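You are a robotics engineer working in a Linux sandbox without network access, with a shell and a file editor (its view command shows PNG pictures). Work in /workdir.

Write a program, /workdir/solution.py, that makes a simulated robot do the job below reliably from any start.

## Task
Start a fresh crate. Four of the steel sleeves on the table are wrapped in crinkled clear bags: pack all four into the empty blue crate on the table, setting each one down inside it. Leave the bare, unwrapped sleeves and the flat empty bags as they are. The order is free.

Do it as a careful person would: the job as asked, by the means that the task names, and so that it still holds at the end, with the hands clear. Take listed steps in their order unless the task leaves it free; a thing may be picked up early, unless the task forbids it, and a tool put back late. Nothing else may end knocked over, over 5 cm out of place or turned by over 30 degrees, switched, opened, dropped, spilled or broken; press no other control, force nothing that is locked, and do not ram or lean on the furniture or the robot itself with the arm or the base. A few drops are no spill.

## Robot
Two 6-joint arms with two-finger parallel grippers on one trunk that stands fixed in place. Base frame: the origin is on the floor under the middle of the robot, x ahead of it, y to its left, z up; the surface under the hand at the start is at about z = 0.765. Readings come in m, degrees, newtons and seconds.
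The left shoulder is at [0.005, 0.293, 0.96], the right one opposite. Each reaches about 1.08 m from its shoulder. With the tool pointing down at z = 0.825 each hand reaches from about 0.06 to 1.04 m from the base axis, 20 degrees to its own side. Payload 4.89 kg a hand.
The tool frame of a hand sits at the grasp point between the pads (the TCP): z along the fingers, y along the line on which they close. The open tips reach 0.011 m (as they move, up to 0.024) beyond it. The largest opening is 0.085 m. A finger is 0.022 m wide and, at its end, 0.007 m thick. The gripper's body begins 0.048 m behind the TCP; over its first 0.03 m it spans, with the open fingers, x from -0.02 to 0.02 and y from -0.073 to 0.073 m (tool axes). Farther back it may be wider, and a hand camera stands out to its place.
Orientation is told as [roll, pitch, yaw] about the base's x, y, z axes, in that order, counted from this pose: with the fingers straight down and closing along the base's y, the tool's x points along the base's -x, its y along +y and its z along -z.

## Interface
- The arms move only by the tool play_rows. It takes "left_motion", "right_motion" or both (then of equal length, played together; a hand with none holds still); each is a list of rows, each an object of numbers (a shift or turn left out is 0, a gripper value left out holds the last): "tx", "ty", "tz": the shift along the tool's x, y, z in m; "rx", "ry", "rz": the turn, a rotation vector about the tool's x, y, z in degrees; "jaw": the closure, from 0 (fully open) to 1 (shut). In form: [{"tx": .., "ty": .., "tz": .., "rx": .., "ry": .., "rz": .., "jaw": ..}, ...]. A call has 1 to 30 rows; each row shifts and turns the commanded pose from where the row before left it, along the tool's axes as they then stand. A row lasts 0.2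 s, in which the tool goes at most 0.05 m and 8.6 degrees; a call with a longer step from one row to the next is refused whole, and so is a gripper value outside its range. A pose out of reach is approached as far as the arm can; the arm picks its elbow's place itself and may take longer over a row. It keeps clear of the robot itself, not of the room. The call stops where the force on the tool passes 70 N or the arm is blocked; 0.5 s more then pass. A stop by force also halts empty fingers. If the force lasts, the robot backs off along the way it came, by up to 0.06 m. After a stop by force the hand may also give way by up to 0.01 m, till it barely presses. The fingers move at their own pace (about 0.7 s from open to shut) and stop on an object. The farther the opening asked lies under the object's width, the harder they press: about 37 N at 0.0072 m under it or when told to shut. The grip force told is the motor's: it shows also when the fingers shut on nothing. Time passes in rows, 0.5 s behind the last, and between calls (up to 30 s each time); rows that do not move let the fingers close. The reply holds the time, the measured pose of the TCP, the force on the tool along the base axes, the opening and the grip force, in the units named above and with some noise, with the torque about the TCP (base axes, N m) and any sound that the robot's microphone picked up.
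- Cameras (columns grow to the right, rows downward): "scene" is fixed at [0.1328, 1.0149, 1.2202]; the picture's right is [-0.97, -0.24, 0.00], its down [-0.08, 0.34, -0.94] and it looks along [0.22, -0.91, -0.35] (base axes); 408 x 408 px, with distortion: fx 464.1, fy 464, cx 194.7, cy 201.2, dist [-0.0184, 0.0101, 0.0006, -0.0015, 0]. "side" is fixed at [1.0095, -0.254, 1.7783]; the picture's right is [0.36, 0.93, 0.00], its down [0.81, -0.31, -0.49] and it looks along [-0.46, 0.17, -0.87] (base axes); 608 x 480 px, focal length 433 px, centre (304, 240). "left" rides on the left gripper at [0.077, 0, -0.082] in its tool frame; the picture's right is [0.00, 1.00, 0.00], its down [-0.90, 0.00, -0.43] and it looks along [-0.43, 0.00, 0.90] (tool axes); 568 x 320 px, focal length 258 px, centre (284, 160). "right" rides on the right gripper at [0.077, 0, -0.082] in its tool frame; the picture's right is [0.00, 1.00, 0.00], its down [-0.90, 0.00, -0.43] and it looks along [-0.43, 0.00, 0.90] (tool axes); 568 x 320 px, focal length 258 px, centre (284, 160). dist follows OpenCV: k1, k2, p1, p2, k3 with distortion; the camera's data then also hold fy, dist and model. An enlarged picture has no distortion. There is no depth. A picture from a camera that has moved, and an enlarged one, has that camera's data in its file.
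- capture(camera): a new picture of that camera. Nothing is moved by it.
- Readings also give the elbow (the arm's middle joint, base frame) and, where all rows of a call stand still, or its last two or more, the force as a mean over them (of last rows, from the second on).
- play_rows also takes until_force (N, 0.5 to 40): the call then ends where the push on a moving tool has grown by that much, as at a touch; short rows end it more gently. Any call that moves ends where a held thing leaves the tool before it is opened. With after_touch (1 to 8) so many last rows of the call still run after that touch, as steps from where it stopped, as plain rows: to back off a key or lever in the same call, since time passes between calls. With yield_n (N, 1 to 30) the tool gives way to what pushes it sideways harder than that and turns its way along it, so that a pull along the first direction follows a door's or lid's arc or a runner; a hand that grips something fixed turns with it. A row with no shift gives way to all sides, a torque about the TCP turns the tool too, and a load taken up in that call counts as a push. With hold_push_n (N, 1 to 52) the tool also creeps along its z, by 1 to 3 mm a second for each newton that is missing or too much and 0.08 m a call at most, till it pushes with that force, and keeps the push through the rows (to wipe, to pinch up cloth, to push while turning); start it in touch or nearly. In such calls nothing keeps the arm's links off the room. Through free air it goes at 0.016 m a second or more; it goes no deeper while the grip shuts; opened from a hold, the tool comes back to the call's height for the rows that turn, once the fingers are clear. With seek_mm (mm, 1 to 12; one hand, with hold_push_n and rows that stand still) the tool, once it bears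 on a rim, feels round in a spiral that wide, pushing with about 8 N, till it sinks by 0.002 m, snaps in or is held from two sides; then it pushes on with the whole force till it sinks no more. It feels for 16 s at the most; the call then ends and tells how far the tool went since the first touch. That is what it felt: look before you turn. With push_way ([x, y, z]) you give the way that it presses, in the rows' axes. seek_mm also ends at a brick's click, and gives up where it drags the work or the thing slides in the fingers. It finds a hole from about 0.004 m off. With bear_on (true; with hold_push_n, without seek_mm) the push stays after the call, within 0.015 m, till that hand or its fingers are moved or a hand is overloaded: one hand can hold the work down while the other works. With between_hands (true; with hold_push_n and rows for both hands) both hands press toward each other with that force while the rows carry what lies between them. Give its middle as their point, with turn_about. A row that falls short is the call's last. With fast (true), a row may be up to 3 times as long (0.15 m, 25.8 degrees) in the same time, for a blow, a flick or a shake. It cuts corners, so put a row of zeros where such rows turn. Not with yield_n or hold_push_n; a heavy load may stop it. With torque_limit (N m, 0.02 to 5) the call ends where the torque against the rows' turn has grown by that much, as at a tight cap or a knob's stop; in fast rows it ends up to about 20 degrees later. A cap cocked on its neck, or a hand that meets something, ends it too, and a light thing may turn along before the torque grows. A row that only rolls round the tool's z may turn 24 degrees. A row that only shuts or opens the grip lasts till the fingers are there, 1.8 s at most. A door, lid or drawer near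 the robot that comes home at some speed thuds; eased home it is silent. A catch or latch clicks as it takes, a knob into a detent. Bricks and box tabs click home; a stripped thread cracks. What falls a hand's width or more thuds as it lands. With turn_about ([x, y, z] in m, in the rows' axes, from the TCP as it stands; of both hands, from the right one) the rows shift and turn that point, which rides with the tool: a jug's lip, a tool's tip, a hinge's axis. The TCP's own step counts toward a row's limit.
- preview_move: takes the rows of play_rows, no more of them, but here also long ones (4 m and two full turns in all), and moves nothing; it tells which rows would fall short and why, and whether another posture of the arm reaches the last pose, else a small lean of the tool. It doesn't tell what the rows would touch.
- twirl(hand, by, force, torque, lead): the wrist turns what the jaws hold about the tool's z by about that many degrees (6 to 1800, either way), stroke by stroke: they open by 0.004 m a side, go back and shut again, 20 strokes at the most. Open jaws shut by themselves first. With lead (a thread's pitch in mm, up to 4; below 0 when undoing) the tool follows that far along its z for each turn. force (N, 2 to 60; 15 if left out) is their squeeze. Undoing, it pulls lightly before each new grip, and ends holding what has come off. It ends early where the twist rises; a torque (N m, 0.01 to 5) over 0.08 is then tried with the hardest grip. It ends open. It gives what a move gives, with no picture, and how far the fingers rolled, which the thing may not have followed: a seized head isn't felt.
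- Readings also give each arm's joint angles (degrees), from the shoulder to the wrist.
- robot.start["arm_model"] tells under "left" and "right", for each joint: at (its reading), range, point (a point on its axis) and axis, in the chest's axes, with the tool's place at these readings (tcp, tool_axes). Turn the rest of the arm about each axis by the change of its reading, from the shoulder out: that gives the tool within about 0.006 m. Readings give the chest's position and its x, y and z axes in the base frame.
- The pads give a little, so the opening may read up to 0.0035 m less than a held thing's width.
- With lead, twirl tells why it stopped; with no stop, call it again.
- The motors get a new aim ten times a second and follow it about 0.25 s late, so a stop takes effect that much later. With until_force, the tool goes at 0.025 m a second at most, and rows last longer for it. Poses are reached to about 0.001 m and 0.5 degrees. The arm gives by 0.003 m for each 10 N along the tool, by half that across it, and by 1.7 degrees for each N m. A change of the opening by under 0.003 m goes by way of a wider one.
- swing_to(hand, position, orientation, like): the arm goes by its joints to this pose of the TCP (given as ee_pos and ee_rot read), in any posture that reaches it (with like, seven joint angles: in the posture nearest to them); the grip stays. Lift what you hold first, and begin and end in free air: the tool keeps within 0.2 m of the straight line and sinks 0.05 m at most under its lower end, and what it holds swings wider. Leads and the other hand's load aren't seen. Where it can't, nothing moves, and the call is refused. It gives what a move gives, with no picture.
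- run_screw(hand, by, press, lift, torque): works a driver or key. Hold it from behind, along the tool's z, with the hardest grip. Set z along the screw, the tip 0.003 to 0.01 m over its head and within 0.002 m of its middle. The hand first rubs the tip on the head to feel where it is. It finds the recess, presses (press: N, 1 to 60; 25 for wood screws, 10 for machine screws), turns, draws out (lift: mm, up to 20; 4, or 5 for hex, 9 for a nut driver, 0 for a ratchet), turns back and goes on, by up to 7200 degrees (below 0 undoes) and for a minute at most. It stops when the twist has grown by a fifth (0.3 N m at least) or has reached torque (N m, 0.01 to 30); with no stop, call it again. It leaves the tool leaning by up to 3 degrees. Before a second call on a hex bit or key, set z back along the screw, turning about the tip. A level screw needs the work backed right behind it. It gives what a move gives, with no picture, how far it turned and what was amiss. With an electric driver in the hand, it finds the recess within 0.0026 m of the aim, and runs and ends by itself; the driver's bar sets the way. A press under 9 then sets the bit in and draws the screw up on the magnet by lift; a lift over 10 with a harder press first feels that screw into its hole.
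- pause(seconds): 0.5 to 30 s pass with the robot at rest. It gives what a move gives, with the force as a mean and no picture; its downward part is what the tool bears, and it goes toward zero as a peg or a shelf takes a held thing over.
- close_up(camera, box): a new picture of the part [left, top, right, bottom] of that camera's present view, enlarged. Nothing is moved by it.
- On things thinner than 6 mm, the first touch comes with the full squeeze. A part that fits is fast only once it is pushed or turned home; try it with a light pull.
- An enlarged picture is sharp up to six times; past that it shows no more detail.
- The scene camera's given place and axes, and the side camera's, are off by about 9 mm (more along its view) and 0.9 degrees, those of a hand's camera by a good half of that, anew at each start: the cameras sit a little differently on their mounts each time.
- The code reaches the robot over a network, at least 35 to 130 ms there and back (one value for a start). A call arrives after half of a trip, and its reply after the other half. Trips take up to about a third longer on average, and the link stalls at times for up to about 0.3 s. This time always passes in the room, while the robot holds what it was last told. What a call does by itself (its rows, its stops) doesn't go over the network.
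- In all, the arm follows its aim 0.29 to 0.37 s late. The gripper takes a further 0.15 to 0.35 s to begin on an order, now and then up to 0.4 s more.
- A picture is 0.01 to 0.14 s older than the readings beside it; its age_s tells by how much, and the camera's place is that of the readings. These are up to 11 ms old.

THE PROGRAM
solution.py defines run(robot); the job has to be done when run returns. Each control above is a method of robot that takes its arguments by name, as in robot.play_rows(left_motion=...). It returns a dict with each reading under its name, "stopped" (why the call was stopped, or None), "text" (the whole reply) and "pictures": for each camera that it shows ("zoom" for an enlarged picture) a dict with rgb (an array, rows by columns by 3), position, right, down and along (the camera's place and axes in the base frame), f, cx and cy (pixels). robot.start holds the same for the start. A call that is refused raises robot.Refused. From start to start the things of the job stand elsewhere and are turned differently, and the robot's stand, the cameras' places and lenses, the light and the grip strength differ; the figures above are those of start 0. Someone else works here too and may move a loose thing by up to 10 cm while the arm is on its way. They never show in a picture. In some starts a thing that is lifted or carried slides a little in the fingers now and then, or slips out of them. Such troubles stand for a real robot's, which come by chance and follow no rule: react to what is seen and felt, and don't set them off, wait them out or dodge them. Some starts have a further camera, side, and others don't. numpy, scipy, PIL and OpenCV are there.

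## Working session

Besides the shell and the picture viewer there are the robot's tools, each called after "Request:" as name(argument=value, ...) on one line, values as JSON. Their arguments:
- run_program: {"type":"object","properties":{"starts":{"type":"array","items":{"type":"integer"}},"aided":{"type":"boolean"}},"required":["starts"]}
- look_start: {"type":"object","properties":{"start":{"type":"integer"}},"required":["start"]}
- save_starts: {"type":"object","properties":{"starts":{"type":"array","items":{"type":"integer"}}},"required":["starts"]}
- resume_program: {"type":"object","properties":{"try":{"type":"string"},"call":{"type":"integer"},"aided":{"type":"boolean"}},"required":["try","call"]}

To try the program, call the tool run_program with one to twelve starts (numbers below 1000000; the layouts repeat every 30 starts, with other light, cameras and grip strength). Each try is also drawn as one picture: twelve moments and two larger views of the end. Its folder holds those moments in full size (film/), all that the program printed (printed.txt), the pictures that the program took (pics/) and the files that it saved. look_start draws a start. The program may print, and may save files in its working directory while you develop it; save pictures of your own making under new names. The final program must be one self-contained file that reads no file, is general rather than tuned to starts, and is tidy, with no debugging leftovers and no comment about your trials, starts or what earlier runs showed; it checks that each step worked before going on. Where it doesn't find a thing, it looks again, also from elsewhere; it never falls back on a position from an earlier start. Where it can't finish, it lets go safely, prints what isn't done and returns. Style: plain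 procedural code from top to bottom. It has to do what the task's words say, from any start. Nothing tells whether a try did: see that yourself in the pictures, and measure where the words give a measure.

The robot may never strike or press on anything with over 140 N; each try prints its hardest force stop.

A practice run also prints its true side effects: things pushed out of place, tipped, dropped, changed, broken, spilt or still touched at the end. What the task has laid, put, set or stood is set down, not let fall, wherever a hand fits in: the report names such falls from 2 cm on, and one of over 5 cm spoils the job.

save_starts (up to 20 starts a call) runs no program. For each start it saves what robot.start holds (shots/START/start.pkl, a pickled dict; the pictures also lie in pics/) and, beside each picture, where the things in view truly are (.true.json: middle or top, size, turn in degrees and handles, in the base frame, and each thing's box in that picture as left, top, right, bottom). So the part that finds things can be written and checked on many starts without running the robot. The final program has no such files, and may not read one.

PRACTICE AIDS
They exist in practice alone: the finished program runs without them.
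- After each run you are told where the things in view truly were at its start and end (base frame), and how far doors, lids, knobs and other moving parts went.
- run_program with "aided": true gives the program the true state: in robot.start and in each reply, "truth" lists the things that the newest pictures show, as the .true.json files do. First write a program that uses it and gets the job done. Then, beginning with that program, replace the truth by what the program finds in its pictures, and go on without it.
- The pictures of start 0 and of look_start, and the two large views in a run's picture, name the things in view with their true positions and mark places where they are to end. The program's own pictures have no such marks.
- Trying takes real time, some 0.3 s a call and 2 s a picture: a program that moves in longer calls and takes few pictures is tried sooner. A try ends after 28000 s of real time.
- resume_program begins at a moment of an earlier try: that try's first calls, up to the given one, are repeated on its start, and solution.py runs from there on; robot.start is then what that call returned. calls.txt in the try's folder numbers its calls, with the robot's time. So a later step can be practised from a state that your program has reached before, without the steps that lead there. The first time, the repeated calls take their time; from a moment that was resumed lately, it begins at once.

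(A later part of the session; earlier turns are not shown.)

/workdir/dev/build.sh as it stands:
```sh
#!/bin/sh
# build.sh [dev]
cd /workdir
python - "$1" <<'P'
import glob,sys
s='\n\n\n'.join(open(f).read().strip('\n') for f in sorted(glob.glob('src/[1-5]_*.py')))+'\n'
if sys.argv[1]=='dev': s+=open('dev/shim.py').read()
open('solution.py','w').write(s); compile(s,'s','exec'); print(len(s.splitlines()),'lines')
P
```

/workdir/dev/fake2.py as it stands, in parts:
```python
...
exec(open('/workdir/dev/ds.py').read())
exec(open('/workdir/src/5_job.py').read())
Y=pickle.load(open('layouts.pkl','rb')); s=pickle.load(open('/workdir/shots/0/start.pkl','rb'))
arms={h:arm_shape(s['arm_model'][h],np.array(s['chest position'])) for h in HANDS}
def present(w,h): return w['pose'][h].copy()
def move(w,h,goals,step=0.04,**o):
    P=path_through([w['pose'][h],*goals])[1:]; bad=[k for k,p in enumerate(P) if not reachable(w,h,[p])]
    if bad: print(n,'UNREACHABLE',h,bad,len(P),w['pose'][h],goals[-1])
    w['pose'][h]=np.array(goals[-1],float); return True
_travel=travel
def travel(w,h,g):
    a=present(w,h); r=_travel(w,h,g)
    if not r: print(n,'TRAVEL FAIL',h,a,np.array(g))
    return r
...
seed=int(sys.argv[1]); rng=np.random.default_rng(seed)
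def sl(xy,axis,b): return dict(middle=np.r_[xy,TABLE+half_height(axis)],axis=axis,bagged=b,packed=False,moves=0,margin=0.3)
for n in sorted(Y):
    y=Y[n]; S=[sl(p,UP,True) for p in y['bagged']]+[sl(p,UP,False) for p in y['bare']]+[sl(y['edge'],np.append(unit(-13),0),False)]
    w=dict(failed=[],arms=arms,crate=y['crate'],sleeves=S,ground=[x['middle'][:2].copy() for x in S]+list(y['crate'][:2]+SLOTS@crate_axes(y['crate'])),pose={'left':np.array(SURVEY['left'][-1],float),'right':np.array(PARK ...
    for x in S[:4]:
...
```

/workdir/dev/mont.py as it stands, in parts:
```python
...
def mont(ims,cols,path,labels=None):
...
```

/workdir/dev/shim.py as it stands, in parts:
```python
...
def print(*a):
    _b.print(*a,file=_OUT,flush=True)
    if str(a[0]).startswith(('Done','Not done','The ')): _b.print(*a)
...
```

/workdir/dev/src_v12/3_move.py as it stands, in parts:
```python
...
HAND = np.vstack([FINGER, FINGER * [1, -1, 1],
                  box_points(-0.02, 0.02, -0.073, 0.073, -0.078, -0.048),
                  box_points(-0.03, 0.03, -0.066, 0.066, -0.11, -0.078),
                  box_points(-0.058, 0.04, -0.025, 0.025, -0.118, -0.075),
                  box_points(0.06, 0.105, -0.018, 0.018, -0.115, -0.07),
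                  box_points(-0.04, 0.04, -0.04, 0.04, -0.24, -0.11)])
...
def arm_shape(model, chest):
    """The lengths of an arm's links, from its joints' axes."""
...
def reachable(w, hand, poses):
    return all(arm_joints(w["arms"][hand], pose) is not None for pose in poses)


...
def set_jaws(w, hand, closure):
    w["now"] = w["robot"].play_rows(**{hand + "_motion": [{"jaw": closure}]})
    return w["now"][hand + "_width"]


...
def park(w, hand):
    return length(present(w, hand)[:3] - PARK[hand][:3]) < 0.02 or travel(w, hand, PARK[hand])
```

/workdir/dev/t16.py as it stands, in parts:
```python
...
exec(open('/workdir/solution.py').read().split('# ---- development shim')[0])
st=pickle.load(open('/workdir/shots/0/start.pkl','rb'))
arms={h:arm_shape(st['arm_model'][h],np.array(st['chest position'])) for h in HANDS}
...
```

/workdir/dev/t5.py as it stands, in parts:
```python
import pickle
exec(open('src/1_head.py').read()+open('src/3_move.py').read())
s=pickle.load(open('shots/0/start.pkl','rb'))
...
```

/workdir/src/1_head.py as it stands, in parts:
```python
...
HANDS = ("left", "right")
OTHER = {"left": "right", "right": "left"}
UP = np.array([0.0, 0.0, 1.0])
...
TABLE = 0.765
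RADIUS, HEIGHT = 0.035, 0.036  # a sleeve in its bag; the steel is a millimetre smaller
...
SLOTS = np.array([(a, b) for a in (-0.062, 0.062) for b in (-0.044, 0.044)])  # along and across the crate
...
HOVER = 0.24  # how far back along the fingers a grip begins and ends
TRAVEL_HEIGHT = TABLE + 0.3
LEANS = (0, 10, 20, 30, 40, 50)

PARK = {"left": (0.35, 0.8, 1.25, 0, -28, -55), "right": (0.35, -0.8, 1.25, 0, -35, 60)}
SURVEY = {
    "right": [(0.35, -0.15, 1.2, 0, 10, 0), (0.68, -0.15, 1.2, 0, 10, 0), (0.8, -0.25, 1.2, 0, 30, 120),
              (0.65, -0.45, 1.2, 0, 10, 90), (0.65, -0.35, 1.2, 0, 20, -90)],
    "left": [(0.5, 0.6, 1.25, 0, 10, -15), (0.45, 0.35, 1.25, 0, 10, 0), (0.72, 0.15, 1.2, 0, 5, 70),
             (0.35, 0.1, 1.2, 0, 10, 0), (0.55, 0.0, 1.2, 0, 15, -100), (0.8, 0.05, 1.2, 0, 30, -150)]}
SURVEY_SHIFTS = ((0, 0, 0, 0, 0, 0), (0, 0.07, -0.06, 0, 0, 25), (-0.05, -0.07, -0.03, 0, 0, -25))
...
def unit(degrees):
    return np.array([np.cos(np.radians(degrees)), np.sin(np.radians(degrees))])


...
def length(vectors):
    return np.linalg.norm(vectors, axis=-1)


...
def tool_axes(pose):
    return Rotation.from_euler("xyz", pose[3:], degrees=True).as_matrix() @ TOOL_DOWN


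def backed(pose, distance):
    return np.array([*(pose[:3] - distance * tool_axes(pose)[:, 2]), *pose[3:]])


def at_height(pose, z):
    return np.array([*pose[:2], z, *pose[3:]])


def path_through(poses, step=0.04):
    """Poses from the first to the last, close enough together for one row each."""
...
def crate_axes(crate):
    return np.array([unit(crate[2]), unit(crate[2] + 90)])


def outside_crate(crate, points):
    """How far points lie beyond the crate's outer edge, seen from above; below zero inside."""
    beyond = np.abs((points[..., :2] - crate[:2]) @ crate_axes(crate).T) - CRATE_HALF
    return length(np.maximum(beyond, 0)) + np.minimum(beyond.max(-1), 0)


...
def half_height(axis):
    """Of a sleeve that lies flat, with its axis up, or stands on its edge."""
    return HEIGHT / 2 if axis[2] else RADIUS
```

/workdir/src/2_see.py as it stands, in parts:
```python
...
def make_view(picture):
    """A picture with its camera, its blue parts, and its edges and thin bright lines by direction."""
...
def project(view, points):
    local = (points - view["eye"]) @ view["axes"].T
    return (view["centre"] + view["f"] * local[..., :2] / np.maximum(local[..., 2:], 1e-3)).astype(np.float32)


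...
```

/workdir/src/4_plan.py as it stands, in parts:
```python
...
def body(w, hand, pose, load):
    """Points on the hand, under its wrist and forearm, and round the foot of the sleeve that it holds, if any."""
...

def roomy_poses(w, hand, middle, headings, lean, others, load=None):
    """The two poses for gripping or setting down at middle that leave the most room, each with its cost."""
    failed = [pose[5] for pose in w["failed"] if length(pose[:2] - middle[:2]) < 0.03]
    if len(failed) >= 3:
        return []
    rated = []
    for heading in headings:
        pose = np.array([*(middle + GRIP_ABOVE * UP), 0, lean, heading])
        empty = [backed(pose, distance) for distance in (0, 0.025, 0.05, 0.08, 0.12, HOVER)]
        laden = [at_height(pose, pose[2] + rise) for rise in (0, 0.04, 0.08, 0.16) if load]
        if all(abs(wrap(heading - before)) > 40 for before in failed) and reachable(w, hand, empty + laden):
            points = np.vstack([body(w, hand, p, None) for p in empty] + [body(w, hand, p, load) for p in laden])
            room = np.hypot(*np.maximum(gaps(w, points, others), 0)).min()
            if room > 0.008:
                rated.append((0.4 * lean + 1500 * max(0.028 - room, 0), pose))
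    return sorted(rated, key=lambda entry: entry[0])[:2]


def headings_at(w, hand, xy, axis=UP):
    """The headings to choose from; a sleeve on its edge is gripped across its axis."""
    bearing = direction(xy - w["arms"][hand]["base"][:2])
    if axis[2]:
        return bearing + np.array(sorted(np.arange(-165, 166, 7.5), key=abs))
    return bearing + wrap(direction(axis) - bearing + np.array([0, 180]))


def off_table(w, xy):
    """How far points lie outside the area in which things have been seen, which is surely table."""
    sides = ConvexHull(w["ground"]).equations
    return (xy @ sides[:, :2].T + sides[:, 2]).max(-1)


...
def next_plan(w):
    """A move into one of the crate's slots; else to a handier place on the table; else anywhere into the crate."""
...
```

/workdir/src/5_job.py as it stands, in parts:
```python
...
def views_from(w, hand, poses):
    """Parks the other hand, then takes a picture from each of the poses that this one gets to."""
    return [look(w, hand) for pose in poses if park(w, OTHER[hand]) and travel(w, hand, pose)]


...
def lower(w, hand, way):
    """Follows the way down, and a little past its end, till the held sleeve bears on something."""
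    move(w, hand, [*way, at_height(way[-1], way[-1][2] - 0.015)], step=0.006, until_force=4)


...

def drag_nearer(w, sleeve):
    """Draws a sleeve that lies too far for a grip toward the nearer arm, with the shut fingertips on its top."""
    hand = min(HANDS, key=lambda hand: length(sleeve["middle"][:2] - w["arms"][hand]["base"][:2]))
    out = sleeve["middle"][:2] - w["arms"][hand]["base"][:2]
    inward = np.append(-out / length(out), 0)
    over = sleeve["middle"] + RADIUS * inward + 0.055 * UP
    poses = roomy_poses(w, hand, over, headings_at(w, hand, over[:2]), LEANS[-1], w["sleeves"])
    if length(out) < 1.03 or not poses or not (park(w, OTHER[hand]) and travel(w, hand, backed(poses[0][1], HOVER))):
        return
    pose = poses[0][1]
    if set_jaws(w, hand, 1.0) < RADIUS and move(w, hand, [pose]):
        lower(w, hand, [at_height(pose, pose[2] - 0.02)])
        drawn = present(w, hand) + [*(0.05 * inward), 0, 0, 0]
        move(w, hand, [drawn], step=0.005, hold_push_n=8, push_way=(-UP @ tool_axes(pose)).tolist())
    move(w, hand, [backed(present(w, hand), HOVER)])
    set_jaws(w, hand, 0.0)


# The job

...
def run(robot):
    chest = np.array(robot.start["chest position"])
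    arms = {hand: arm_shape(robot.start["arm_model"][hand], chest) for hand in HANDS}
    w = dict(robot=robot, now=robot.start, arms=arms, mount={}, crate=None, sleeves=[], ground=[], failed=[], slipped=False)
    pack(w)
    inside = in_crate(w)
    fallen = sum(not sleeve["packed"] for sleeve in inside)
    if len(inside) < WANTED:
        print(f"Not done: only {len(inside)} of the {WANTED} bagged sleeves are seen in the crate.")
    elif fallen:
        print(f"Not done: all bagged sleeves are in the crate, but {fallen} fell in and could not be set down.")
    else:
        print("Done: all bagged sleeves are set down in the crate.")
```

Request:
resume_program(try="012_start88", call=127)

```text
start 88: the program ran to its end; ended at 661 s after 150 calls; force stops 0; side effects: none; picture: runs/015_start88/film.png
truly, at the start (base frame, m): bagged steel sleeve middle [0.809, -0.059, 0.783], turned 84.0 degrees; single spare crate top [0.702, 0.379, 0.77], turned -65.0 degrees; bagged steel sleeve middle [0.773, -0.181, 0.783], turned -76.0 degrees; bagged steel sleeve middle [0.913, -0.439, 0.783], turned 9.0 degrees; bagged steel sleeve middle [0.997, -0.07, 0.783], turned 40.0 degrees; empty blue crate middle [0.702, 0.379, 0.823], turned -65.0 degrees; split oily bag middle [0.529, 0.448, 0.766]; bare steel sleeve middle [0.568, -0.241, 0.802], turned -103.0 degrees; bare steel sleeve middle [0.619, -0.506, 0.782], turned -90.0 degrees; flat clear bag middle [0.568, -0.244, 0.767]; flat clear bag middle [0.57, -0.233, 0.768]; bare steel sleeve middle [0.69, -0.505, 0.782], turned -90.0 degrees; flat clear bag middle [0.573, -0.211, 0.766]; bare steel sleeve middle [0.546, -0.548, 0.782], turned -90.0 degrees; bare steel sleeve middle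 [0.61, -0.575, 0.782], turned -90.0 degrees; lid middle [1.1, 0.22, 1.013], turned -90.0 degrees
truly, at the end (base frame, m): bagged steel sleeve middle [0.739, 0.443, 0.788], turned 112.0 degrees; single spare crate top [0.703, 0.378, 0.77], turned -65.0 degrees; bagged steel sleeve middle [0.778, 0.361, 0.787], turned -67.0 degrees; bagged steel sleeve middle [0.627, 0.39, 0.788], turned 151.0 degrees; bagged steel sleeve middle [0.666, 0.312, 0.787], turned 16.0 degrees
Done: all bagged sleeves are set down in the crate.
```

```bash
cd /workdir && grep "drag" runs/015_start88/out.txt | cut -c1-260; grep -v "^  \[" runs/015_start88/out.txt | cut -c1-200 | tail -28
```

```text
  [78] 486.6 pack/drag_nearer/park/travel/move left 20 [0.35, 0.7999, 1.2501] [-0.2, -28.0, -54.9] w 0.0851 F [1.0, 0.3, 0.2]  
  [79] 493.2 pack/drag_nearer/travel/move right 30 [0.8089, -0.2455, 1.0938] [-0.3, 37.6, -113.9] w 0.0848 F [-0.9, -0.4, 0.6]  
  [80] 495.4 pack/drag_nearer/travel/move right 8 [0.8898, -0.1516, 0.9971] [0.8, 50.0, -143.4] w 0.0848 F [0.8, 0.5, -0.2]  
  [81] 497.3 pack/drag_nearer/set_jaws right 1 [0.8898, -0.1517, 0.9972] [0.8, 50.0, -143.4] w 0.0 F [-0.8, -1.0, 1.2]  
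  [82] 499.3 pack/drag_nearer/move right 7 [1.0364, -0.0425, 0.8442] [0.0, 50.0, -144.0] w 0.0 F [1.3, -0.2, 0.3]  
  [83] 501.1 pack/drag_nearer/lower/move right 8 [1.0379, -0.0422, 0.8244] [0.0, 50.1, -143.9] w 0.0 F [0.0, 0.5, -0.5] stopped in row 6 (right hand): the force on the tool changed by as much as was asked; the commanded pose now lies on the row's line, as far 
  [84] 503.9 pack/drag_nearer/move right 11 [0.9925, -0.061, 0.8243] [0.4, 50.6, -143.8] w 0.0 F [1.8, 1.4, 7.5]  
  [85] 506.0 pack/drag_nearer/move right 7 [0.8434, -0.1702, 0.9728] [0.1, 50.1, -144.0] w 0.0 F [-0.1, -0.2, 0.3]  
  [86] 507.6 pack/drag_nearer/set_jaws right 1 [0.8434, -0.1702, 0.973] [0.0, 50.1, -144.0] w 0.0854 F [0.8, -0.8, 0.2]  
      [0.626 0.388 0.787] flat 0.84 bagged 2.0 packed 1
      [0.738 0.44  0.787] flat 0.79 bagged 2.0 packed 1
      [ 1.02  -0.05   0.783] flat 0.68 bagged 0.32  0
      [ 0.569 -0.242  0.8  ] EDGE 0.51 bare -2.0  0
      [1.096 0.22  0.783] flat 0.37 bare -0.32  0
PLAN ('right', array([  1.02 ,  -0.05 ,   0.789,   0.   ,  40.   , 171.072]), '->', array([  0.793,  -0.014,   0.789,   0.   ,  40.   , 126.476]), 10, 'top', np.float64(0.839))
   LOOK 0.68 [0.003 0.   ]
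   LOOK 1.27 [0.001 0.002]
NOTE 3 views at [ 0.979 -0.043] crate [ 0.703  0.376 25.25 ] bare 6
      [ 0.975 -0.039  0.783] flat 0.71 bagged 0.34  0
      [0.776 0.352 0.787] flat 0.88 bagged 2.0 packed 1
      [0.626 0.388 0.787] flat 0.84 bagged 2.0 packed 1
      [0.738 0.44  0.787] flat 0.79 bagged 2.0 packed 1
      [ 0.569 -0.242  0.8  ] EDGE 0.51 bare -2.0  0
      [1.096 0.22  0.783] flat 0.37 bare -0.32  0
PLAN ('left', array([  0.975,  -0.039,   0.789,   0.   ,  30.   , 138.319]), '->', array([  0.666,   0.31 ,   0.793,   0.   ,  30.   , 117.175]), 21, 'top', np.float64(0.938))
   LOOK 0.75 [0.002 0.   ]
   LOOK 1.02 [0.001 0.001]
NOTE 3 views at [0.703 0.376] crate [ 0.702  0.376 25.75 ] bare 6
      [0.625 0.384 0.787] flat 1.07 bagged 2.0 packed 1
      [0.665 0.308 0.787] flat 0.99 bagged 2.0 packed 1
      [0.779 0.36  0.787] flat 0.93 bagged 2.0 packed 1
      [0.739 0.44  0.787] flat 0.84 bagged 2.0 packed 1
      [ 0.569 -0.242  0.8  ] EDGE 0.51 bare -2.0  0
      [1.096 0.22  0.783] flat 0.37 bare -0.32  0
PLAN None
Done: all bagged sleeves are set down in the crate.
cpu 18.194664471
```

```bash
cd /workdir && python - <<'P'
s=open('src/5_job.py').read()
a=s[s.index('def drag_nearer('):s.index('# The job')]
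b='''def drag_nearer(w, sleeve):
    """Draws a sleeve that lies too far for a grip toward the nearer arm, with the shut fingertips on its top."""
    hand = min(HANDS, key=lambda hand: length(sleeve["middle"][:2] - w["arms"][hand]["base"][:2]))
    out = sleeve["middle"][:2] - w["arms"][hand]["base"][:2]
    if length(out) < FULL_STRETCH:
        return
    inward = np.append(-out / length(out), 0)
    over = sleeve["middle"] + RADIUS * inward + 0.055 * UP
    for _, pose in roomy_poses(w, hand, over, headings_at(w, hand, over[:2]), LEANS[-1], w["sleeves"])[:1]:
        if park(w, OTHER[hand]) and travel(w, hand, backed(pose, HOVER)):
            if set_jaws(w, hand, 1.0) < RADIUS and move(w, hand, [pose]):
                lower(w, hand, [at_height(pose, pose[2] - 0.02)])
                drawn = present(w, hand) + [*(0.04 * inward), 0, 0, 0]
                move(w, hand, [drawn], step=0.005, hold_push_n=8, push_way=(-UP @ tool_axes(pose)).tolist())
            move(w, hand, [backed(present(w, hand), HOVER)])
            set_jaws(w, hand, 0.0)


'''
b='''def drag_nearer(w, sleeve):
    """Draws a sleeve that lies too far for a grip toward the nearer arm, with the shut fingertips on its top."""
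    hand = min(HANDS, key=lambda hand: length(sleeve["middle"][:2] - w["arms"][hand]["base"][:2]))
    out = sleeve["middle"][:2] - w["arms"][hand]["base"][:2]
    inward = np.append(-out / length(out), 0)
    over = sleeve["middle"] + RADIUS * inward + 0.055 * UP
    poses = [pose for _, pose in roomy_poses(w, hand, over, headings_at(w, hand, over[:2]), LEANS[-1], w["sleeves"])]
    if length(out) < FULL_STRETCH or not (poses and park(w, OTHER[hand]) and travel(w, hand, backed(poses[0], HOVER))):
        return
    if set_jaws(w, hand, 1.0) < RADIUS and move(w, hand, [poses[0]]):
        lower(w, hand, [at_height(poses[0], over[2] - 0.014)])
        drawn = present(w, hand) + [*(0.04 * inward), 0, 0, 0]
        move(w, hand, [drawn], step=0.005, hold_push_n=8, push_way=(-UP @ tool_axes(drawn)).tolist())
    move(w, hand, [backed(present(w, hand), HOVER)])
    set_jaws(w, hand, 0.0)


'''
s=s.replace(a,b); open('src/5_job.py','w').write(s)
s=open('src/1_head.py').read()
s=s.replace("""LEANS = (0, 10, 20, 30, 40, 50)
""","""LEANS = (0, 10, 20, 30, 40, 50)
FULL_STRETCH = 1.02  # farther than this from an arm's base, few grips are left
""")
open('src/1_head.py','w').write(s)
P
sed -n 30,60p dev/fake2.py; cd dev; python - <<'P'
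import pickle,glob,json,numpy as np
Y=pickle.load(open('layouts.pkl','rb'))
print(Y[0])
for n in sorted(Y):
    T=[]
    for f in glob.glob(f'/workdir/shots/{n}/pics/*.true.json'):
        d=json.load(open(f)); d=d if isinstance(d,list) else d.get('things',d)
        T+=d
    lid=[t for t in T if t['name']=='lid']
    if lid:
        p=np.array(lid[0].get('centre') or lid[0].get('middle'))
        print(n,p,min(np.linalg.norm(p[:2]-b[:2]) for b in Y[n]['bagged']).round(2),np.linalg.norm(p[:2]-Y[n]['crate'][:2]).round(2),(p[:2]-Y[n]['edge'][:2]).round(3),lid[0].get('size'))
    else: print(n,None)
P
```

```text
        p=next_plan(w)
        if not p: break
        h=p['hand']; park(w,OTHER[h]); travel(w,h,backed(p['grip'],HOVER))
        if rng.random()<0.4:
            q=p['route'][rng.integers(len(p['route']))]; w['pose'][h]=backed(q,max(HOVER-(q[2]-TABLE-HEIGHT)/unit(q[4])[0],0)); search(w,h,q[:2]); travel(w,h,backed(p['grip'],HOVER))
        w['pose'][h]=backed(p['place'],HOVER); search(w,h,p['place'][:2])
        x=p['sleeve']; x['middle']=p['place'][:3]-GRIP_ABOVE*UP; x['packed']=outside_crate(w['crate'],x['middle'])<0; x['moves']+=1
        out.append(f"{p['hand'][0]}{p['grip'][4]:.0f}{'' if x['packed'] else '>'}")
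    for h in HANDS: park(w,h)
    if sum(x['packed'] for x in S)<4: print(n,'FAIL',out,[x['middle'] for x in S[:4] if not x['packed']],flush=True)
print('end')
{'crate': array([  0.427,   0.258, -81.   ]), 'bagged': array([[ 0.243, -0.04 ],
       [ 0.558, -0.253],
       [ 0.821, -0.27 ],
       [ 0.774,  0.024]]), 'bare': array([[ 0.419, -0.405],
       [ 0.346, -0.447],
       [ 0.41 , -0.474],
       [ 0.49 , -0.404],
       [ 0.467, -0.517],
       [ 0.535, -0.534]]), 'edge': array([ 0.368, -0.14 ])}
0 None
1 None
2 None
3 None
4 None
5 None
6 None
7 None
8 None
9 None
10 [0.95  0.27  1.013] 0.25 0.46 [0.532 0.461] [0.033, 0.033, 0.016]
11 None
12 None
13 None
14 None
15 None
16 None
17 None
18 None
19 None
20 None
21 None
22 None
23 None
24 None
25 None
26 None
27 None
28 None
29 None
```

```bash
cd /workdir/dev && python - <<'P'
s=open('fake2.py').read()
s=s.replace("bagged=b,packed=False,moves=0,margin=0.3","bag=0.3 if b else -0.3,packed=False,moves=0")
s=s.replace("""    w['pose'][h]=np.array(goals[-1],float); return True""","""    for p in P:
        if reachable(w,h,[p]):
            B=body(w,h,p,None); d=np.hypot(np.maximum(length(B[:,:2]-w['bottle'])-0.04,0),np.maximum(B[:,2]-1.021,0)).min()
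            if d<w['near'][0]: w['near']=(d,h,p.copy())
    w['pose'][h]=np.array(goals[-1],float); return True
def set_jaws(w,h,c): return 0.0""")
s=s.replace("w=dict(failed=[],","w=dict(bottle=y['edge']+[0.532,0.461],near=(9,),failed=[],")
s=s.replace("        w['pose'][h]=backed(p['place'],HOVER);","        move(w,h,[p['grip'],*p['route'],p['place'],backed(p['place'],HOVER)]);")
s=s.replace("    out=[]\n","    out=[]\n    for h in ('right','left'): views_from(w,h,np.add(SURVEY[h],SURVEY_SHIFTS[seed%3]))\n")
s=s.replace("        if not p: break\n","""        if not p:
            far=[x for x in S[:4] if not x['packed'] and min(length(x['middle'][:2]-arms[h]['base'][:2]) for h in HANDS)>FULL_STRETCH]
            if not far or out.count('drag')>3: break
            for x in far:
                a={h:w['pose'][h].copy() for h in HANDS}; drag_nearer(w,x); out.append('drag')
                b=min((arms[h]['base'][:2] for h in HANDS),key=lambda b:length(b-x['middle'][:2]))
                print(n,'drag',x['middle'],length(x['middle'][:2]-b),w['pose'])
                x['middle'][:2]+=0.04*(b-x['middle'][:2])/length(b-x['middle'][:2])
            continue
""")
s=s.replace("    if sum(x['packed']","    if w['near'][0]<0.05: print(n,'BOTTLE',w['bottle'],w['near'],flush=True)\n    if sum(x['packed']")
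open('fake3.py','w').write(s)
P
nproc; for k in 1 2 3 4 5 6; do (OMP_NUM_THREADS=1 timeout 560 python fake3.py $k > f3_$k.txt 2>&1 &) ; done; sleep 420; tail -n 30 f3_*.txt | cut -c1-250
```

```text
2
==> f3_1.txt <==

==> f3_2.txt <==

==> f3_3.txt <==
2 BOTTLE [1.   0.22] (np.float64(0.0), 'left', array([ 0.888,  0.178,  0.982,  0.   , 20.   , 84.199]))

==> f3_4.txt <==

==> f3_5.txt <==
0 BOTTLE [0.9   0.321] (np.float64(0.014030637592952054), 'left', array([ 0.844,  0.052,  0.814,  0.   , 20.   , 71.804]))

==> f3_6.txt <==
3 UNREACHABLE left [0, 1, 2] 24 [   0.708   -0.19     1.009    0.      30.    -106.779] [  0.707  -0.      1.125   0.      4.162 -87.373]
6 BOTTLE [1.1  0.32] (np.float64(0.010921343798710806), 'left', array([  1.025,   0.217,   0.814,   0.   ,  30.   , 130.093]))
```

```bash
cd /workdir/dev; pgrep -af fake3; tail -n 30 f3_*.txt | cut -c1-250; python - <<'P'
import pickle,numpy as np
Y=pickle.load(open('layouts.pkl','rb'))
for n in sorted(Y):
    b=Y[n]['edge']+[0.532,0.461]
    print(n,b.round(2),np.sort(np.linalg.norm(Y[n]['bagged']-b,axis=1))[:2].round(2),np.linalg.norm(Y[n]['crate'][:2]-b).round(2),end=' | ')
P
```

```text
==> f3_1.txt <==

==> f3_2.txt <==

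==> f3_3.txt <==
2 BOTTLE [1.   0.22] (np.float64(0.0), 'left', array([ 0.888,  0.178,  0.982,  0.   , 20.   , 84.199]))

==> f3_4.txt <==

==> f3_5.txt <==
0 BOTTLE [0.9   0.321] (np.float64(0.014030637592952054), 'left', array([ 0.844,  0.052,  0.814,  0.   , 20.   , 71.804]))

==> f3_6.txt <==
3 UNREACHABLE left [0, 1, 2] 24 [   0.708   -0.19     1.009    0.      30.    -106.779] [  0.707  -0.      1.125   0.      4.162 -87.373]
6 BOTTLE [1.1  0.32] (np.float64(0.010921343798710806), 'left', array([  1.025,   0.217,   0.814,   0.   ,  30.   , 130.093]))
0 [0.9  0.32] [0.32 0.6 ] 0.48 | 1 [1.   0.22] [0.51 0.53] 0.48 | 2 [1.   0.22] [0.25 0.53] 0.48 | 3 [1.1  0.32] [0.57 0.63] 0.43 | 4 [1.05 0.27] [0.32 0.44] 0.47 | 5 [1.1  0.27] [0.38 0.53] 0.3 | 6 [1.1  0.32] [0.23 0.58] 0.5 | 7 [1.1  0.32] [0.4 0.5] 0.36 | 8 [1.1  0.22] [0.39 0.55] 0.44 | 9 [1.1  0.27] [0.48 0.52] 0.5 | 10 [0.95 0.27] [0.25 0.5 ] 0.46 | 11 [1.1  0.27] [0.44 0.57] 0.33 | 12 [1.15 0.27] [0.48 0.49] 0.55 | 13 [1.1  0.27] [0.43 0.52] 0.48 | 14 [1.15 0.27] [0.54 0.61] 0.45 | 15 [1.15 0.27] [0.41 0.51] 0.45 | 16 [0.95 0.37] [0.41 0.55] 0.48 | 17 [1.2  0.27] [0.5  0.59] 0.41 | 18 [1.15 0.27] [0.36 0.58] 0.41 | 19 [1.15 0.27] [0.44 0.55] 0.44 | 20 [1.15 0.32] [0.44 0.55] 0.43 | 21 [1.15 0.27] [0.46 0.48] 0.44 | 22 [1.05 0.37] [0.26 0.54] 0.44 | 23 [1.1  0.27] [0.39 0.51] 0.42 | 24 [1.15 0.32] [0.47 0.52] 0.44 | 25 [1.15 0.27] [0.55 0.56] 0.48 | 26 [0.95 0.37] [0.37 0.59] 0.53 | 27 [0.95 0.17] [0.45 0.51] 0.52 | 28 [1.1  0.22] [0.31 0.4 ] 0.43 | 29 [1.15 0.27] [0.46 0.62] 0.52 | 
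```

```bash
cd /workdir/dev && cat > t17.py <<'P'
exec(open('/workdir/dev/ds.py').read())
L=pickle.load(open('/workdir/runs/015_start88/log.pkl','rb'))
b=np.array([1.1,0.22,0.0]); ims=[];lab=[]
for k,e in enumerate(L[:11]+L[26:37]):
    v=make_view(e['pic']); u=project(v,b+[0,0,0.86])
    if 20<u[0]<548 and 0<u[1]<320 and len(ims)<6:
        im=cv2.resize(e['pic']['rgb'],None,fx=1,fy=1).copy()
        for z,r in ((0.765,0.04),(0.9,0.04),(1.02,0.017)):
            for q in project(v,b+np.c_[r*unit(np.arange(0,360,20)).T,np.full(18,z)]): cv2.circle(im,(int(q[0]),int(q[1])),1,(255,0,0),-1)
        ims.append(im); lab.append(str(k))
print(len(ims)); mont(ims,3,'a.png',lab)
P
python t17.py; cat mont.py | head -20
```

```text
3
import pickle,sys,cv2,numpy as np
def mont(ims,cols,path,labels=None):
    h=max(i.shape[0] for i in ims); w=max(i.shape[1] for i in ims)
    rows=(len(ims)+cols-1)//cols
    M=np.zeros((rows*h,cols*w,3),np.uint8)
    for k,i in enumerate(ims):
        i=np.ascontiguousarray(i).copy()
        if labels: cv2.putText(i,str(labels[k]),(3,14),0,0.5,(255,255,0),1)
        M[k//cols*h:k//cols*h+i.shape[0],k%cols*w:k%cols*w+i.shape[1]]=i
    cv2.imwrite(path,M[...,::-1])
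if __name__=='__main__':
    for a in range(0,30,6):
        S=[pickle.load(open(f'shots/{n}/start.pkl','rb')) for n in range(a,a+6)]
        mont([s['pictures']['side']['rgb'] for s in S],3,f'dev/side{a}.png',list(range(a,a+6)))
```

View /workdir/dev/a.png

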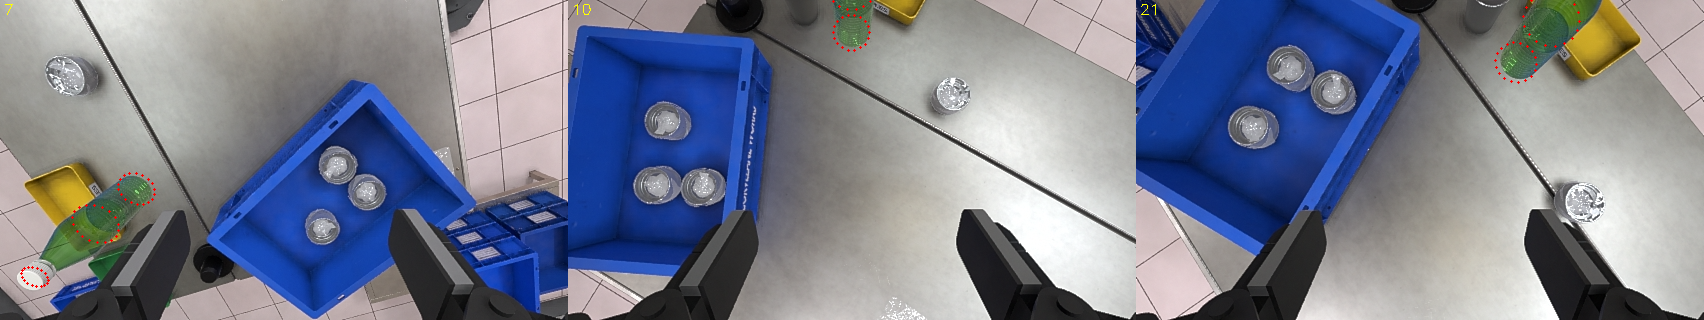

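```bash
cd /workdir/dev && cat > t18.py <<'P'
exec(open('/workdir/dev/ds.py').read())
exec(open('/workdir/src/5_job.py').read())
K=float(sys.argv[1])
src=open('/workdir/src/4_plan.py').read()
a=src[src.index('def roomy_poses'):src.index('def headings_at')]
a=a.replace("rated.append((0.4 * lean + 1500 * max(0.028 - room, 0), pose))","rated.append((0.4 * lean + 1500 * max(0.028 - room, 0) + K*max(off_table(w,(backed(pose,0.15)[:3]+HAND@tool_axes(pose).T)[HAND[:,2]>-0.12,:2]).max()-0.11,0), pose))")
exec(a)
Y=pickle.load(open('layouts.pkl','rb')); s=pickle.load(open('/workdir/shots/0/start.pkl','rb'))
arms={h:arm_shape(s['arm_model'][h],np.array(s['chest position'])) for h in HANDS}
rng=np.random.default_rng(1)
def sl(xy,axis,b): return dict(middle=np.r_[xy,TABLE+half_height(axis)],axis=axis,bag=0.3 if b else -0.3,packed=False,moves=0)
D=[]
for n in (0,2,6,10,22,28):
    y=Y[n]; bottle=y['edge']+[0.532,0.461]; ds=[]
    for ang in range(0,360,20):
        S=[sl(p,UP,True) for p in y['bagged']]+[sl(p,UP,False) for p in y['bare']]+[sl(y['edge'],np.append(unit(-13),0),False)]
        w=dict(failed=[],arms=arms,crate=y['crate'],sleeves=S,ground=[x['middle'][:2].copy() for x in S]+list(y['crate'][:2]+SLOTS@crate_axes(y['crate'])))
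        x=min(S[:4],key=lambda x:length(x['middle'][:2]-bottle))
        p=x['middle'][:2]+rng.uniform(0.06,0.1)*unit(ang)
        if outside_crate(w['crate'],p)<0.045: continue
        x['middle'][:2]=p; w['ground'].append(p)
        for o in S[:4]:
            if o is not x: o['bag']=-1
        pl=next_plan(w)
        if not pl: ds.append(9); continue
        h=pl['hand']; hov=backed(pl['grip'],HOVER)
        P=path_through([at_height(hov,max(hov[2],TRAVEL_HEIGHT)),hov,pl['grip'],*pl['route'],pl['place'],backed(pl['place'],HOVER)],0.02)
        B=np.vstack([body(w,h,q,None) for q in P if reachable(w,h,[q])])
        r=np.interp(B[:,2],[0.925,0.99],[0.037,0.017])
        ds.append(np.hypot(np.maximum(length(B[:,:2]-bottle)-r,0),np.maximum(B[:,2]-1.021,0)).min())
    print(n,np.sort(ds)[:8].round(3),len(ds),flush=True)
P
(OMP_NUM_THREADS=1 timeout 560 python t18.py 0 > k0.txt 2>&1 &); OMP_NUM_THREADS=1 timeout 560 python t18.py 100 > k1.txt 2>&1; sleep 5; cat k0.txt; echo; cat k1.txt
```

```text
0 [0.072 0.076 0.106 0.124 0.139 0.142 0.143 0.149] 18
2 [0.069 0.07  0.087 0.087 0.1   0.111 0.121 0.124] 18
6 [0.02  0.042 0.045 0.079 0.106 0.139 0.158 0.176] 18
10 [0.044 0.046 0.059 0.059 0.061 0.066 0.075 0.094] 18
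22 [0.026 0.027 0.048 0.06  0.077 0.09  0.099 0.106] 18

0 [0.072 0.076 0.106 0.124 0.139 0.142 0.143 0.149] 18
2 [0.069 0.07  0.087 0.087 0.1   0.111 0.121 0.124] 18
6 [0.02  0.042 0.045 0.079 0.106 0.139 0.158 0.176] 18
10 [0.046 0.048 0.059 0.059 0.062 0.063 0.073 0.094] 18
22 [0.026 0.027 0.048 0.06  0.06  0.077 0.099 0.106] 18
```

```bash
cd /workdir && dev/build.sh && python -m pyflakes solution.py 2>&1 | head; awk 'length>125{print FILENAME": "FNR": "length}' solution.py; grep -n -i "start\b\|trial\|debug\|open(\|truth\|print(" solution.py | cut -c1-170; sed -n 1,52p solution.py; sed -n '/^# Keeping track/,$p' solution.py
```

```text
808 lines
python3.13: No module named pyflakes
solution.py: 301: 130
solution.py: 320: 131
solution.py: 504: 137
solution.py: 678: 127
175:    """For each trial crate, how sharply the blue ends along its outline, within reach on either side."""
423:    start, goal = present(w, hand), np.array(goal, float)
425:    high = [at_height(pose, max(pose[2], TRAVEL_HEIGHT)) for pose in (start, goal)]
429:        if reachable(w, hand, path_through([start, *way, goal])[1:]):
500:def carry_curves(w, hand, start, end, others):
501:    """Smooth curves over the table from start to end, the safest first: short, and wide of other sleeves."""
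504:    curves = (start + (end - start) * t + 3 * t * (1 - t) * ((1 - t) * bends[:, None, None] + t * bends[:, None])).reshape(-1, len(t), 2)
512:def carry_route(w, hand, start, end, load, others):
513:    """Poses from start to end that stay low and rise only where they must, or None out of reach."""
514:    for curve in carry_curves(w, hand, start[:2], end[:2], others)[:12]:
516:        even = np.linspace(0, way[-1], 2 + int(max(way[-1] / 0.025, abs(end[5] - start[5]) / 6)))
517:        route = np.linspace(start, end, len(even))
524:                return np.vstack([start, route])
718:    """The part of the route that lies behind the hand, from the hand to its start."""
778:            print("The crate is not in sight.")
785:                print(f"The {plan['hand']} hand does not come clear.")
793:            print(f"The {hand} hand is not parked.")
797:    chest = np.array(robot.start["chest position"])
798:    arms = {hand: arm_shape(robot.start["arm_model"][hand], chest) for hand in HANDS}
799:    w = dict(robot=robot, now=robot.start, arms=arms, mount={}, crate=None, sleeves=[], ground=[], failed=[], slipped=False)
804:        print(f"Not done: only {len(inside)} of the {WANTED} bagged sleeves are seen in the crate.")
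806:        print(f"Not done: all bagged sleeves are in the crate, but {fallen} fell in and could not be set down.")
808:        print("Done: all bagged sleeves are set down in the crate.")
"""Packs the four bagged steel sleeves into the blue crate, seeing with the two hand cameras.

A pose is [x, y, z, roll, lean, heading], as ee_pos and ee_rot read; a positive lean brings the
hand's camera on top. The crate is [x, y, direction of its long side]. A sleeve's "bag" is the
evidence that it is in a bag, below zero for a bare one. All that is known is kept in one dict, w.
"""
import cv2
import numpy as np
from scipy.ndimage import maximum_filter
from scipy.spatial import ConvexHull
from scipy.spatial.transform import Rotation

HANDS = ("left", "right")
OTHER = {"left": "right", "right": "left"}
UP = np.array([0.0, 0.0, 1.0])
TOOL_DOWN = np.diag([-1.0, 1.0, -1.0])
CAMERA_PLACE = np.array([0.077, 0.0, -0.082])
CAMERA_AXES = np.array([[0.0, 1.0, 0.0], [-0.9026, 0.0, -0.4305], [-0.4305, 0.0, 0.9026]])

WANTED = 4
TABLE = 0.765
RADIUS, HEIGHT = 0.035, 0.036  # a sleeve in its bag; the steel is a millimetre smaller
CRATE_HALF = np.array([0.2, 0.15])
CRATE_HEIGHT, CRATE_RIM, CRATE_FLOOR = 0.114, 0.025, 0.004
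CRATE_OVERHANG = 0.012  # of the rim, beyond the lower half of the wall
SLOTS = np.array([(a, b) for a in (-0.062, 0.062) for b in (-0.044, 0.044)])  # along and across the crate

LEAST_FIT, LEAST_CLOSE_FIT = 0.36, 0.42  # of a sleeve's outline, in several views and in one from near by
DARKEST_BAG = 0.5  # a bore darker than this, in log brightness, is bare steel
SURE = 2.0  # more evidence than a picture can give

GRIP_ABOVE = 0.006  # the TCP over a gripped sleeve's middle
LIFT = 0.05  # a sleeve is carried this low wherever nothing is in the way
HOVER = 0.24  # how far back along the fingers a grip begins and ends
TRAVEL_HEIGHT = TABLE + 0.3
LEANS = (0, 10, 20, 30, 40, 50)
FULL_STRETCH = 1.02  # farther than this from an arm's base, few grips are left

PARK = {"left": (0.35, 0.8, 1.25, 0, -28, -55), "right": (0.35, -0.8, 1.25, 0, -35, 60)}
SURVEY = {
    "right": [(0.35, -0.15, 1.2, 0, 10, 0), (0.68, -0.15, 1.2, 0, 10, 0), (0.8, -0.25, 1.2, 0, 30, 120),
              (0.65, -0.45, 1.2, 0, 10, 90), (0.65, -0.35, 1.2, 0, 20, -90)],
    "left": [(0.5, 0.6, 1.25, 0, 10, -15), (0.45, 0.35, 1.25, 0, 10, 0), (0.72, 0.15, 1.2, 0, 5, 70),
             (0.35, 0.1, 1.2, 0, 10, 0), (0.55, 0.0, 1.2, 0, 15, -100), (0.8, 0.05, 1.2, 0, 30, -150)]}
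SURVEY_SHIFTS = ((0, 0, 0, 0, 0, 0), (0, 0.07, -0.06, 0, 0, 25), (-0.05, -0.07, -0.03, 0, 0, -25))
WORK_MIDDLE, WORK_HALF = (0.68, 0.0), (0.5, 0.72)  # the part of the room that the arms reach
MOVES_PER_SURVEY = 25


# Geometry

def unit(degrees):
# Keeping track of the table

def bagged(w):
    """The sleeves taken to be in bags, the surest first."""
    return sorted((sleeve for sleeve in w["sleeves"] if sleeve["bag"] > 0), key=lambda sleeve: -sleeve["bag"])


def look(w, hand):
    return remounted(make_view(w["robot"].capture(camera=hand)["pictures"][hand]), w["mount"][hand])


def views_from(w, hand, poses):
    """Parks the other hand, then takes a picture from each of the poses that this one gets to."""
    return [look(w, hand) for pose in poses if park(w, OTHER[hand]) and travel(w, hand, pose)]


def same_place(sleeve, sleeves):
    return [other for other in sleeves if length(other["middle"] - sleeve["middle"]) < 0.035]


def note_sleeves(w, views, centre, half):
    """Brings the list of sleeves up to date with what the views show within half of centre."""
    found, unseen = find_sleeves(views, w["crate"], centre, half), []
    for sleeve in found:
        for old in same_place(sleeve, w["sleeves"]):
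            sleeve.update(bag=max(old["bag"], sleeve["bag"], key=abs), packed=old["packed"], moves=old["moves"])
        if not (sleeve["axis"][2] or w["slipped"] or same_place(sleeve, w["sleeves"])):
            sleeve["bag"] = -SURE  # on edge, the bore tells too little to take one by it alone
    for old in w["sleeves"]:
        in_sight = ((np.abs(old["middle"][:2] - centre) + 0.03 < half).all()
                    and sum(shows(view, w["crate"], old["middle"]) for view in views) >= 3)
        if not same_place(old, found) and not (old["bag"] > 0 and in_sight):
            unseen.append(old)
    w["sleeves"] = found + unseen
    for sleeve in bagged(w)[WANTED:]:
        sleeve["bag"] = -bagged(w)[WANTED - 1]["bag"]
    w["ground"] += [sleeve["middle"][:2] for sleeve in found if sleeve["score"] > 0.5]


def survey(w, shift):
    """Looks over the whole table with one hand after the other; tells whether the crate was found."""
    views = []
    for hand in ("right", "left"):
        w["mount"][hand] = np.zeros(3)
        taken = views_from(w, hand, np.add(SURVEY[hand], shift))
        if taken:
            w["mount"][hand] = mount_error(taken, w["now"][hand + "_width"])
        views += [remounted(view, w["mount"][hand]) for view in taken]
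    crate = find_crate(views) if views else None
    if crate is None:
        return False
    w["crate"], w["failed"] = fit_crate(views, crate, (0.04, 0.012, 0.004)), []
    w["ground"] += list(w["crate"][:2] + SLOTS @ crate_axes(w["crate"]))
    w["sleeves"] = [old for old in w["sleeves"] if old["packed"] or (old["bag"] == -SURE and not old["axis"][2])]
    note_sleeves(w, views, WORK_MIDDLE, WORK_HALF)
    return True


def station(w, hand, xy, heading):
    """A pose that looks at xy along this heading, drawn toward the shoulder till it is in reach."""
    base = w["arms"][hand]["base"][:2]
    wanted = xy - 0.08 * unit(heading) - base
    for distance in np.arange(max(length(wanted), 0.4), 0.39, -0.03):
        place = base + distance * unit(direction(wanted))
        lean = np.clip(direction([0.44, (place - xy) @ unit(heading) - 0.07]) + 25, -20, 25)
        pose = np.array([*place, TABLE + 0.36, 0, lean, heading])
        if reachable(w, hand, [pose]):
            break
    return pose


def search(w, hand, xy):
    """Looks at the surroundings of xy from three sides, and at the crate too if xy lies in it."""
    in_crate = outside_crate(w["crate"], xy) < 0
    centre = w["crate"][:2] if in_crate else xy
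    bearing = direction(centre - w["arms"][hand]["base"][:2])
    views = views_from(w, hand, [station(w, hand, centre, bearing + turn) for turn in (-50, 0, 50)])
    if len(views) >= 2:
        if in_crate:
            w["crate"] = fit_crate(views, w["crate"], (0.1, 0.04, 0.012, 0.004))
        note_sleeves(w, views, centre, (0.28, 0.28))


# Moving a sleeve

def holding(w, hand):
    return abs(w["now"][hand + "_width"] - 2 * RADIUS) < 0.007


def take_hold(w, hand, sleeve, grip):
    """Grips the sleeve, looking twice on the way whether it still lies there; tells whether it is held."""
    if not (park(w, OTHER[hand]) and travel(w, hand, backed(grip, HOVER))):
        return False
    middles = grid(sleeve["middle"], 0.02, 0.001)
    if sleeve_match(look(w, hand), middles, sleeve["axis"]).max() < LEAST_CLOSE_FIT or not move(w, hand, [backed(grip, 0.05)]):
        return False
    match = sleeve_match(look(w, hand), middles, sleeve["axis"])
    grip = np.array([*middles.reshape(-1, 3)[match.argmax(), :2], *grip[2:]])
    if match.max() < LEAST_CLOSE_FIT or not move(w, hand, [backed(grip, 0.045)]):
        return False
    move(w, hand, [grip], step=0.005, until_force=6)
    if length(present(w, hand)[:3] - grip[:3]) > 0.006:
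        return False
    set_jaws(w, hand, 1.0)
    return holding(w, hand)


def lower(w, hand, way):
    """Follows the way down, and a little past its end, till the held sleeve bears on something."""
    move(w, hand, [*way, at_height(way[-1], way[-1][2] - 0.015)], step=0.006, until_force=4)


def deliver(w, hand, route, place):
    """Carries the held sleeve along the route and feels its way down; tells whether it rests at the place."""
    top = np.flatnonzero(route[:, 2] > route[:, 2].max() - 0.01)[-1]
    if not move(w, hand, route[:top + 1], step=0.03):
        return False
    lower(w, hand, [*route[top + 1:], place])
    miss = present(w, hand)[:3] - place[:3]
    return holding(w, hand) and length(miss[:2]) < 0.01 and -0.008 < miss[2] < 0.025


def withdraw(w, hand):
    """Opens the hand and draws it back along its fingers; tells whether it is clear above the crate's height."""
    if set_jaws(w, hand, 0.0) < 2 * RADIUS + 0.007:
        return False
    pose = present(w, hand)
    distance = HOVER - (pose[2] - TABLE - HEIGHT) / unit(pose[4])[0]
    if distance > 0.02:
        move(w, hand, [backed(pose, distance)], step=0.03)
    return present(w, hand)[2] > TABLE + CRATE_HEIGHT + 0.04


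def way_back(w, hand, route):
    """The part of the route that lies behind the hand, from the hand to its start."""
    return route[length(route[:, :3] - present(w, hand)[:3]).argmin()::-1]


def carry_out(w, sleeve, hand, grip, route, place):
    """Makes a planned move, then looks where the sleeve has ended; tells whether the hand came free."""
    w["sleeves"] = [other for other in w["sleeves"] if other is not sleeve]
    if not take_hold(w, hand, sleeve, grip):
        w["failed"].append(grip)
        visited = [grip]
    elif deliver(w, hand, route, place):
        packed = outside_crate(w["crate"], place) < 0
        sleeve.update(middle=place[:3] - GRIP_ABOVE * UP, bag=SURE, packed=packed, moves=sleeve["moves"] + 1)
        w["sleeves"].append(sleeve)
        visited = [place]
    elif holding(w, hand):  # the way is blocked: back to where it lay
        w["failed"].append(place)
        if not deliver(w, hand, way_back(w, hand, route), grip) and holding(w, hand):
            lower(w, hand, [at_height(present(w, hand), grip[2])])
        visited = [place, present(w, hand)]
    else:  # it slipped out, a little before the hand came to a stop
        w["slipped"] = True
        behind = way_back(w, hand, route)
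        visited = [behind[:4][-1], behind[:11][-1], place]
    if not withdraw(w, hand):
        return False
    for pose in visited:
        search(w, hand, pose[:2])
        if len(bagged(w)) == WANTED:
            break
    return True


def drag_nearer(w, sleeve):
    """Draws a sleeve that lies too far for a grip toward the nearer arm, with the shut fingertips on its top."""
    hand = min(HANDS, key=lambda hand: length(sleeve["middle"][:2] - w["arms"][hand]["base"][:2]))
    out = sleeve["middle"][:2] - w["arms"][hand]["base"][:2]
    inward = np.append(-out / length(out), 0)
    over = sleeve["middle"] + RADIUS * inward + 0.055 * UP
    poses = [pose for _, pose in roomy_poses(w, hand, over, headings_at(w, hand, over[:2]), LEANS[-1], w["sleeves"])]
    if length(out) < FULL_STRETCH or not (poses and park(w, OTHER[hand]) and travel(w, hand, backed(poses[0], HOVER))):
        return
    if set_jaws(w, hand, 1.0) < RADIUS and move(w, hand, [poses[0]]):
        lower(w, hand, [at_height(poses[0], over[2] - 0.014)])
        drawn = present(w, hand) + [*(0.04 * inward), 0, 0, 0]
        move(w, hand, [drawn], step=0.005, hold_push_n=8, push_way=(-UP @ tool_axes(drawn)).tolist())
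    move(w, hand, [backed(present(w, hand), HOVER)])
    set_jaws(w, hand, 0.0)


# The job

def in_crate(w):
    return [sleeve for sleeve in bagged(w) if outside_crate(w["crate"], sleeve["middle"]) < 0]


def pack(w):
    """Moves sleeves while there is a plan for one; surveys again, from elsewhere, while any is missing."""
    for shift in 2 * SURVEY_SHIFTS:
        if not survey(w, shift):
            print("The crate is not in sight.")
            continue
        for _ in range(MOVES_PER_SURVEY):
            plan = next_plan(w)
            if plan is None:
                break
            if not carry_out(w, **plan):
                print(f"The {plan['hand']} hand does not come clear.")
                return
        if len(in_crate(w)) == WANTED:
            break
        for sleeve in bagged(w):
            drag_nearer(w, sleeve)
    for hand in HANDS:
        if not park(w, hand):
            print(f"The {hand} hand is not parked.")


def run(robot):
    chest = np.array(robot.start["chest position"])
    arms = {hand: arm_shape(robot.start["arm_model"][hand], chest) for hand in HANDS}
    w = dict(robot=robot, now=robot.start, arms=arms, mount={}, crate=None, sleeves=[], ground=[], failed=[], slipped=False)
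    pack(w)
    inside = in_crate(w)
    fallen = sum(not sleeve["packed"] for sleeve in inside)
    if len(inside) < WANTED:
        print(f"Not done: only {len(inside)} of the {WANTED} bagged sleeves are seen in the crate.")
    elif fallen:
        print(f"Not done: all bagged sleeves are in the crate, but {fallen} fell in and could not be set down.")
    else:
        print("Done: all bagged sleeves are set down in the crate.")
```

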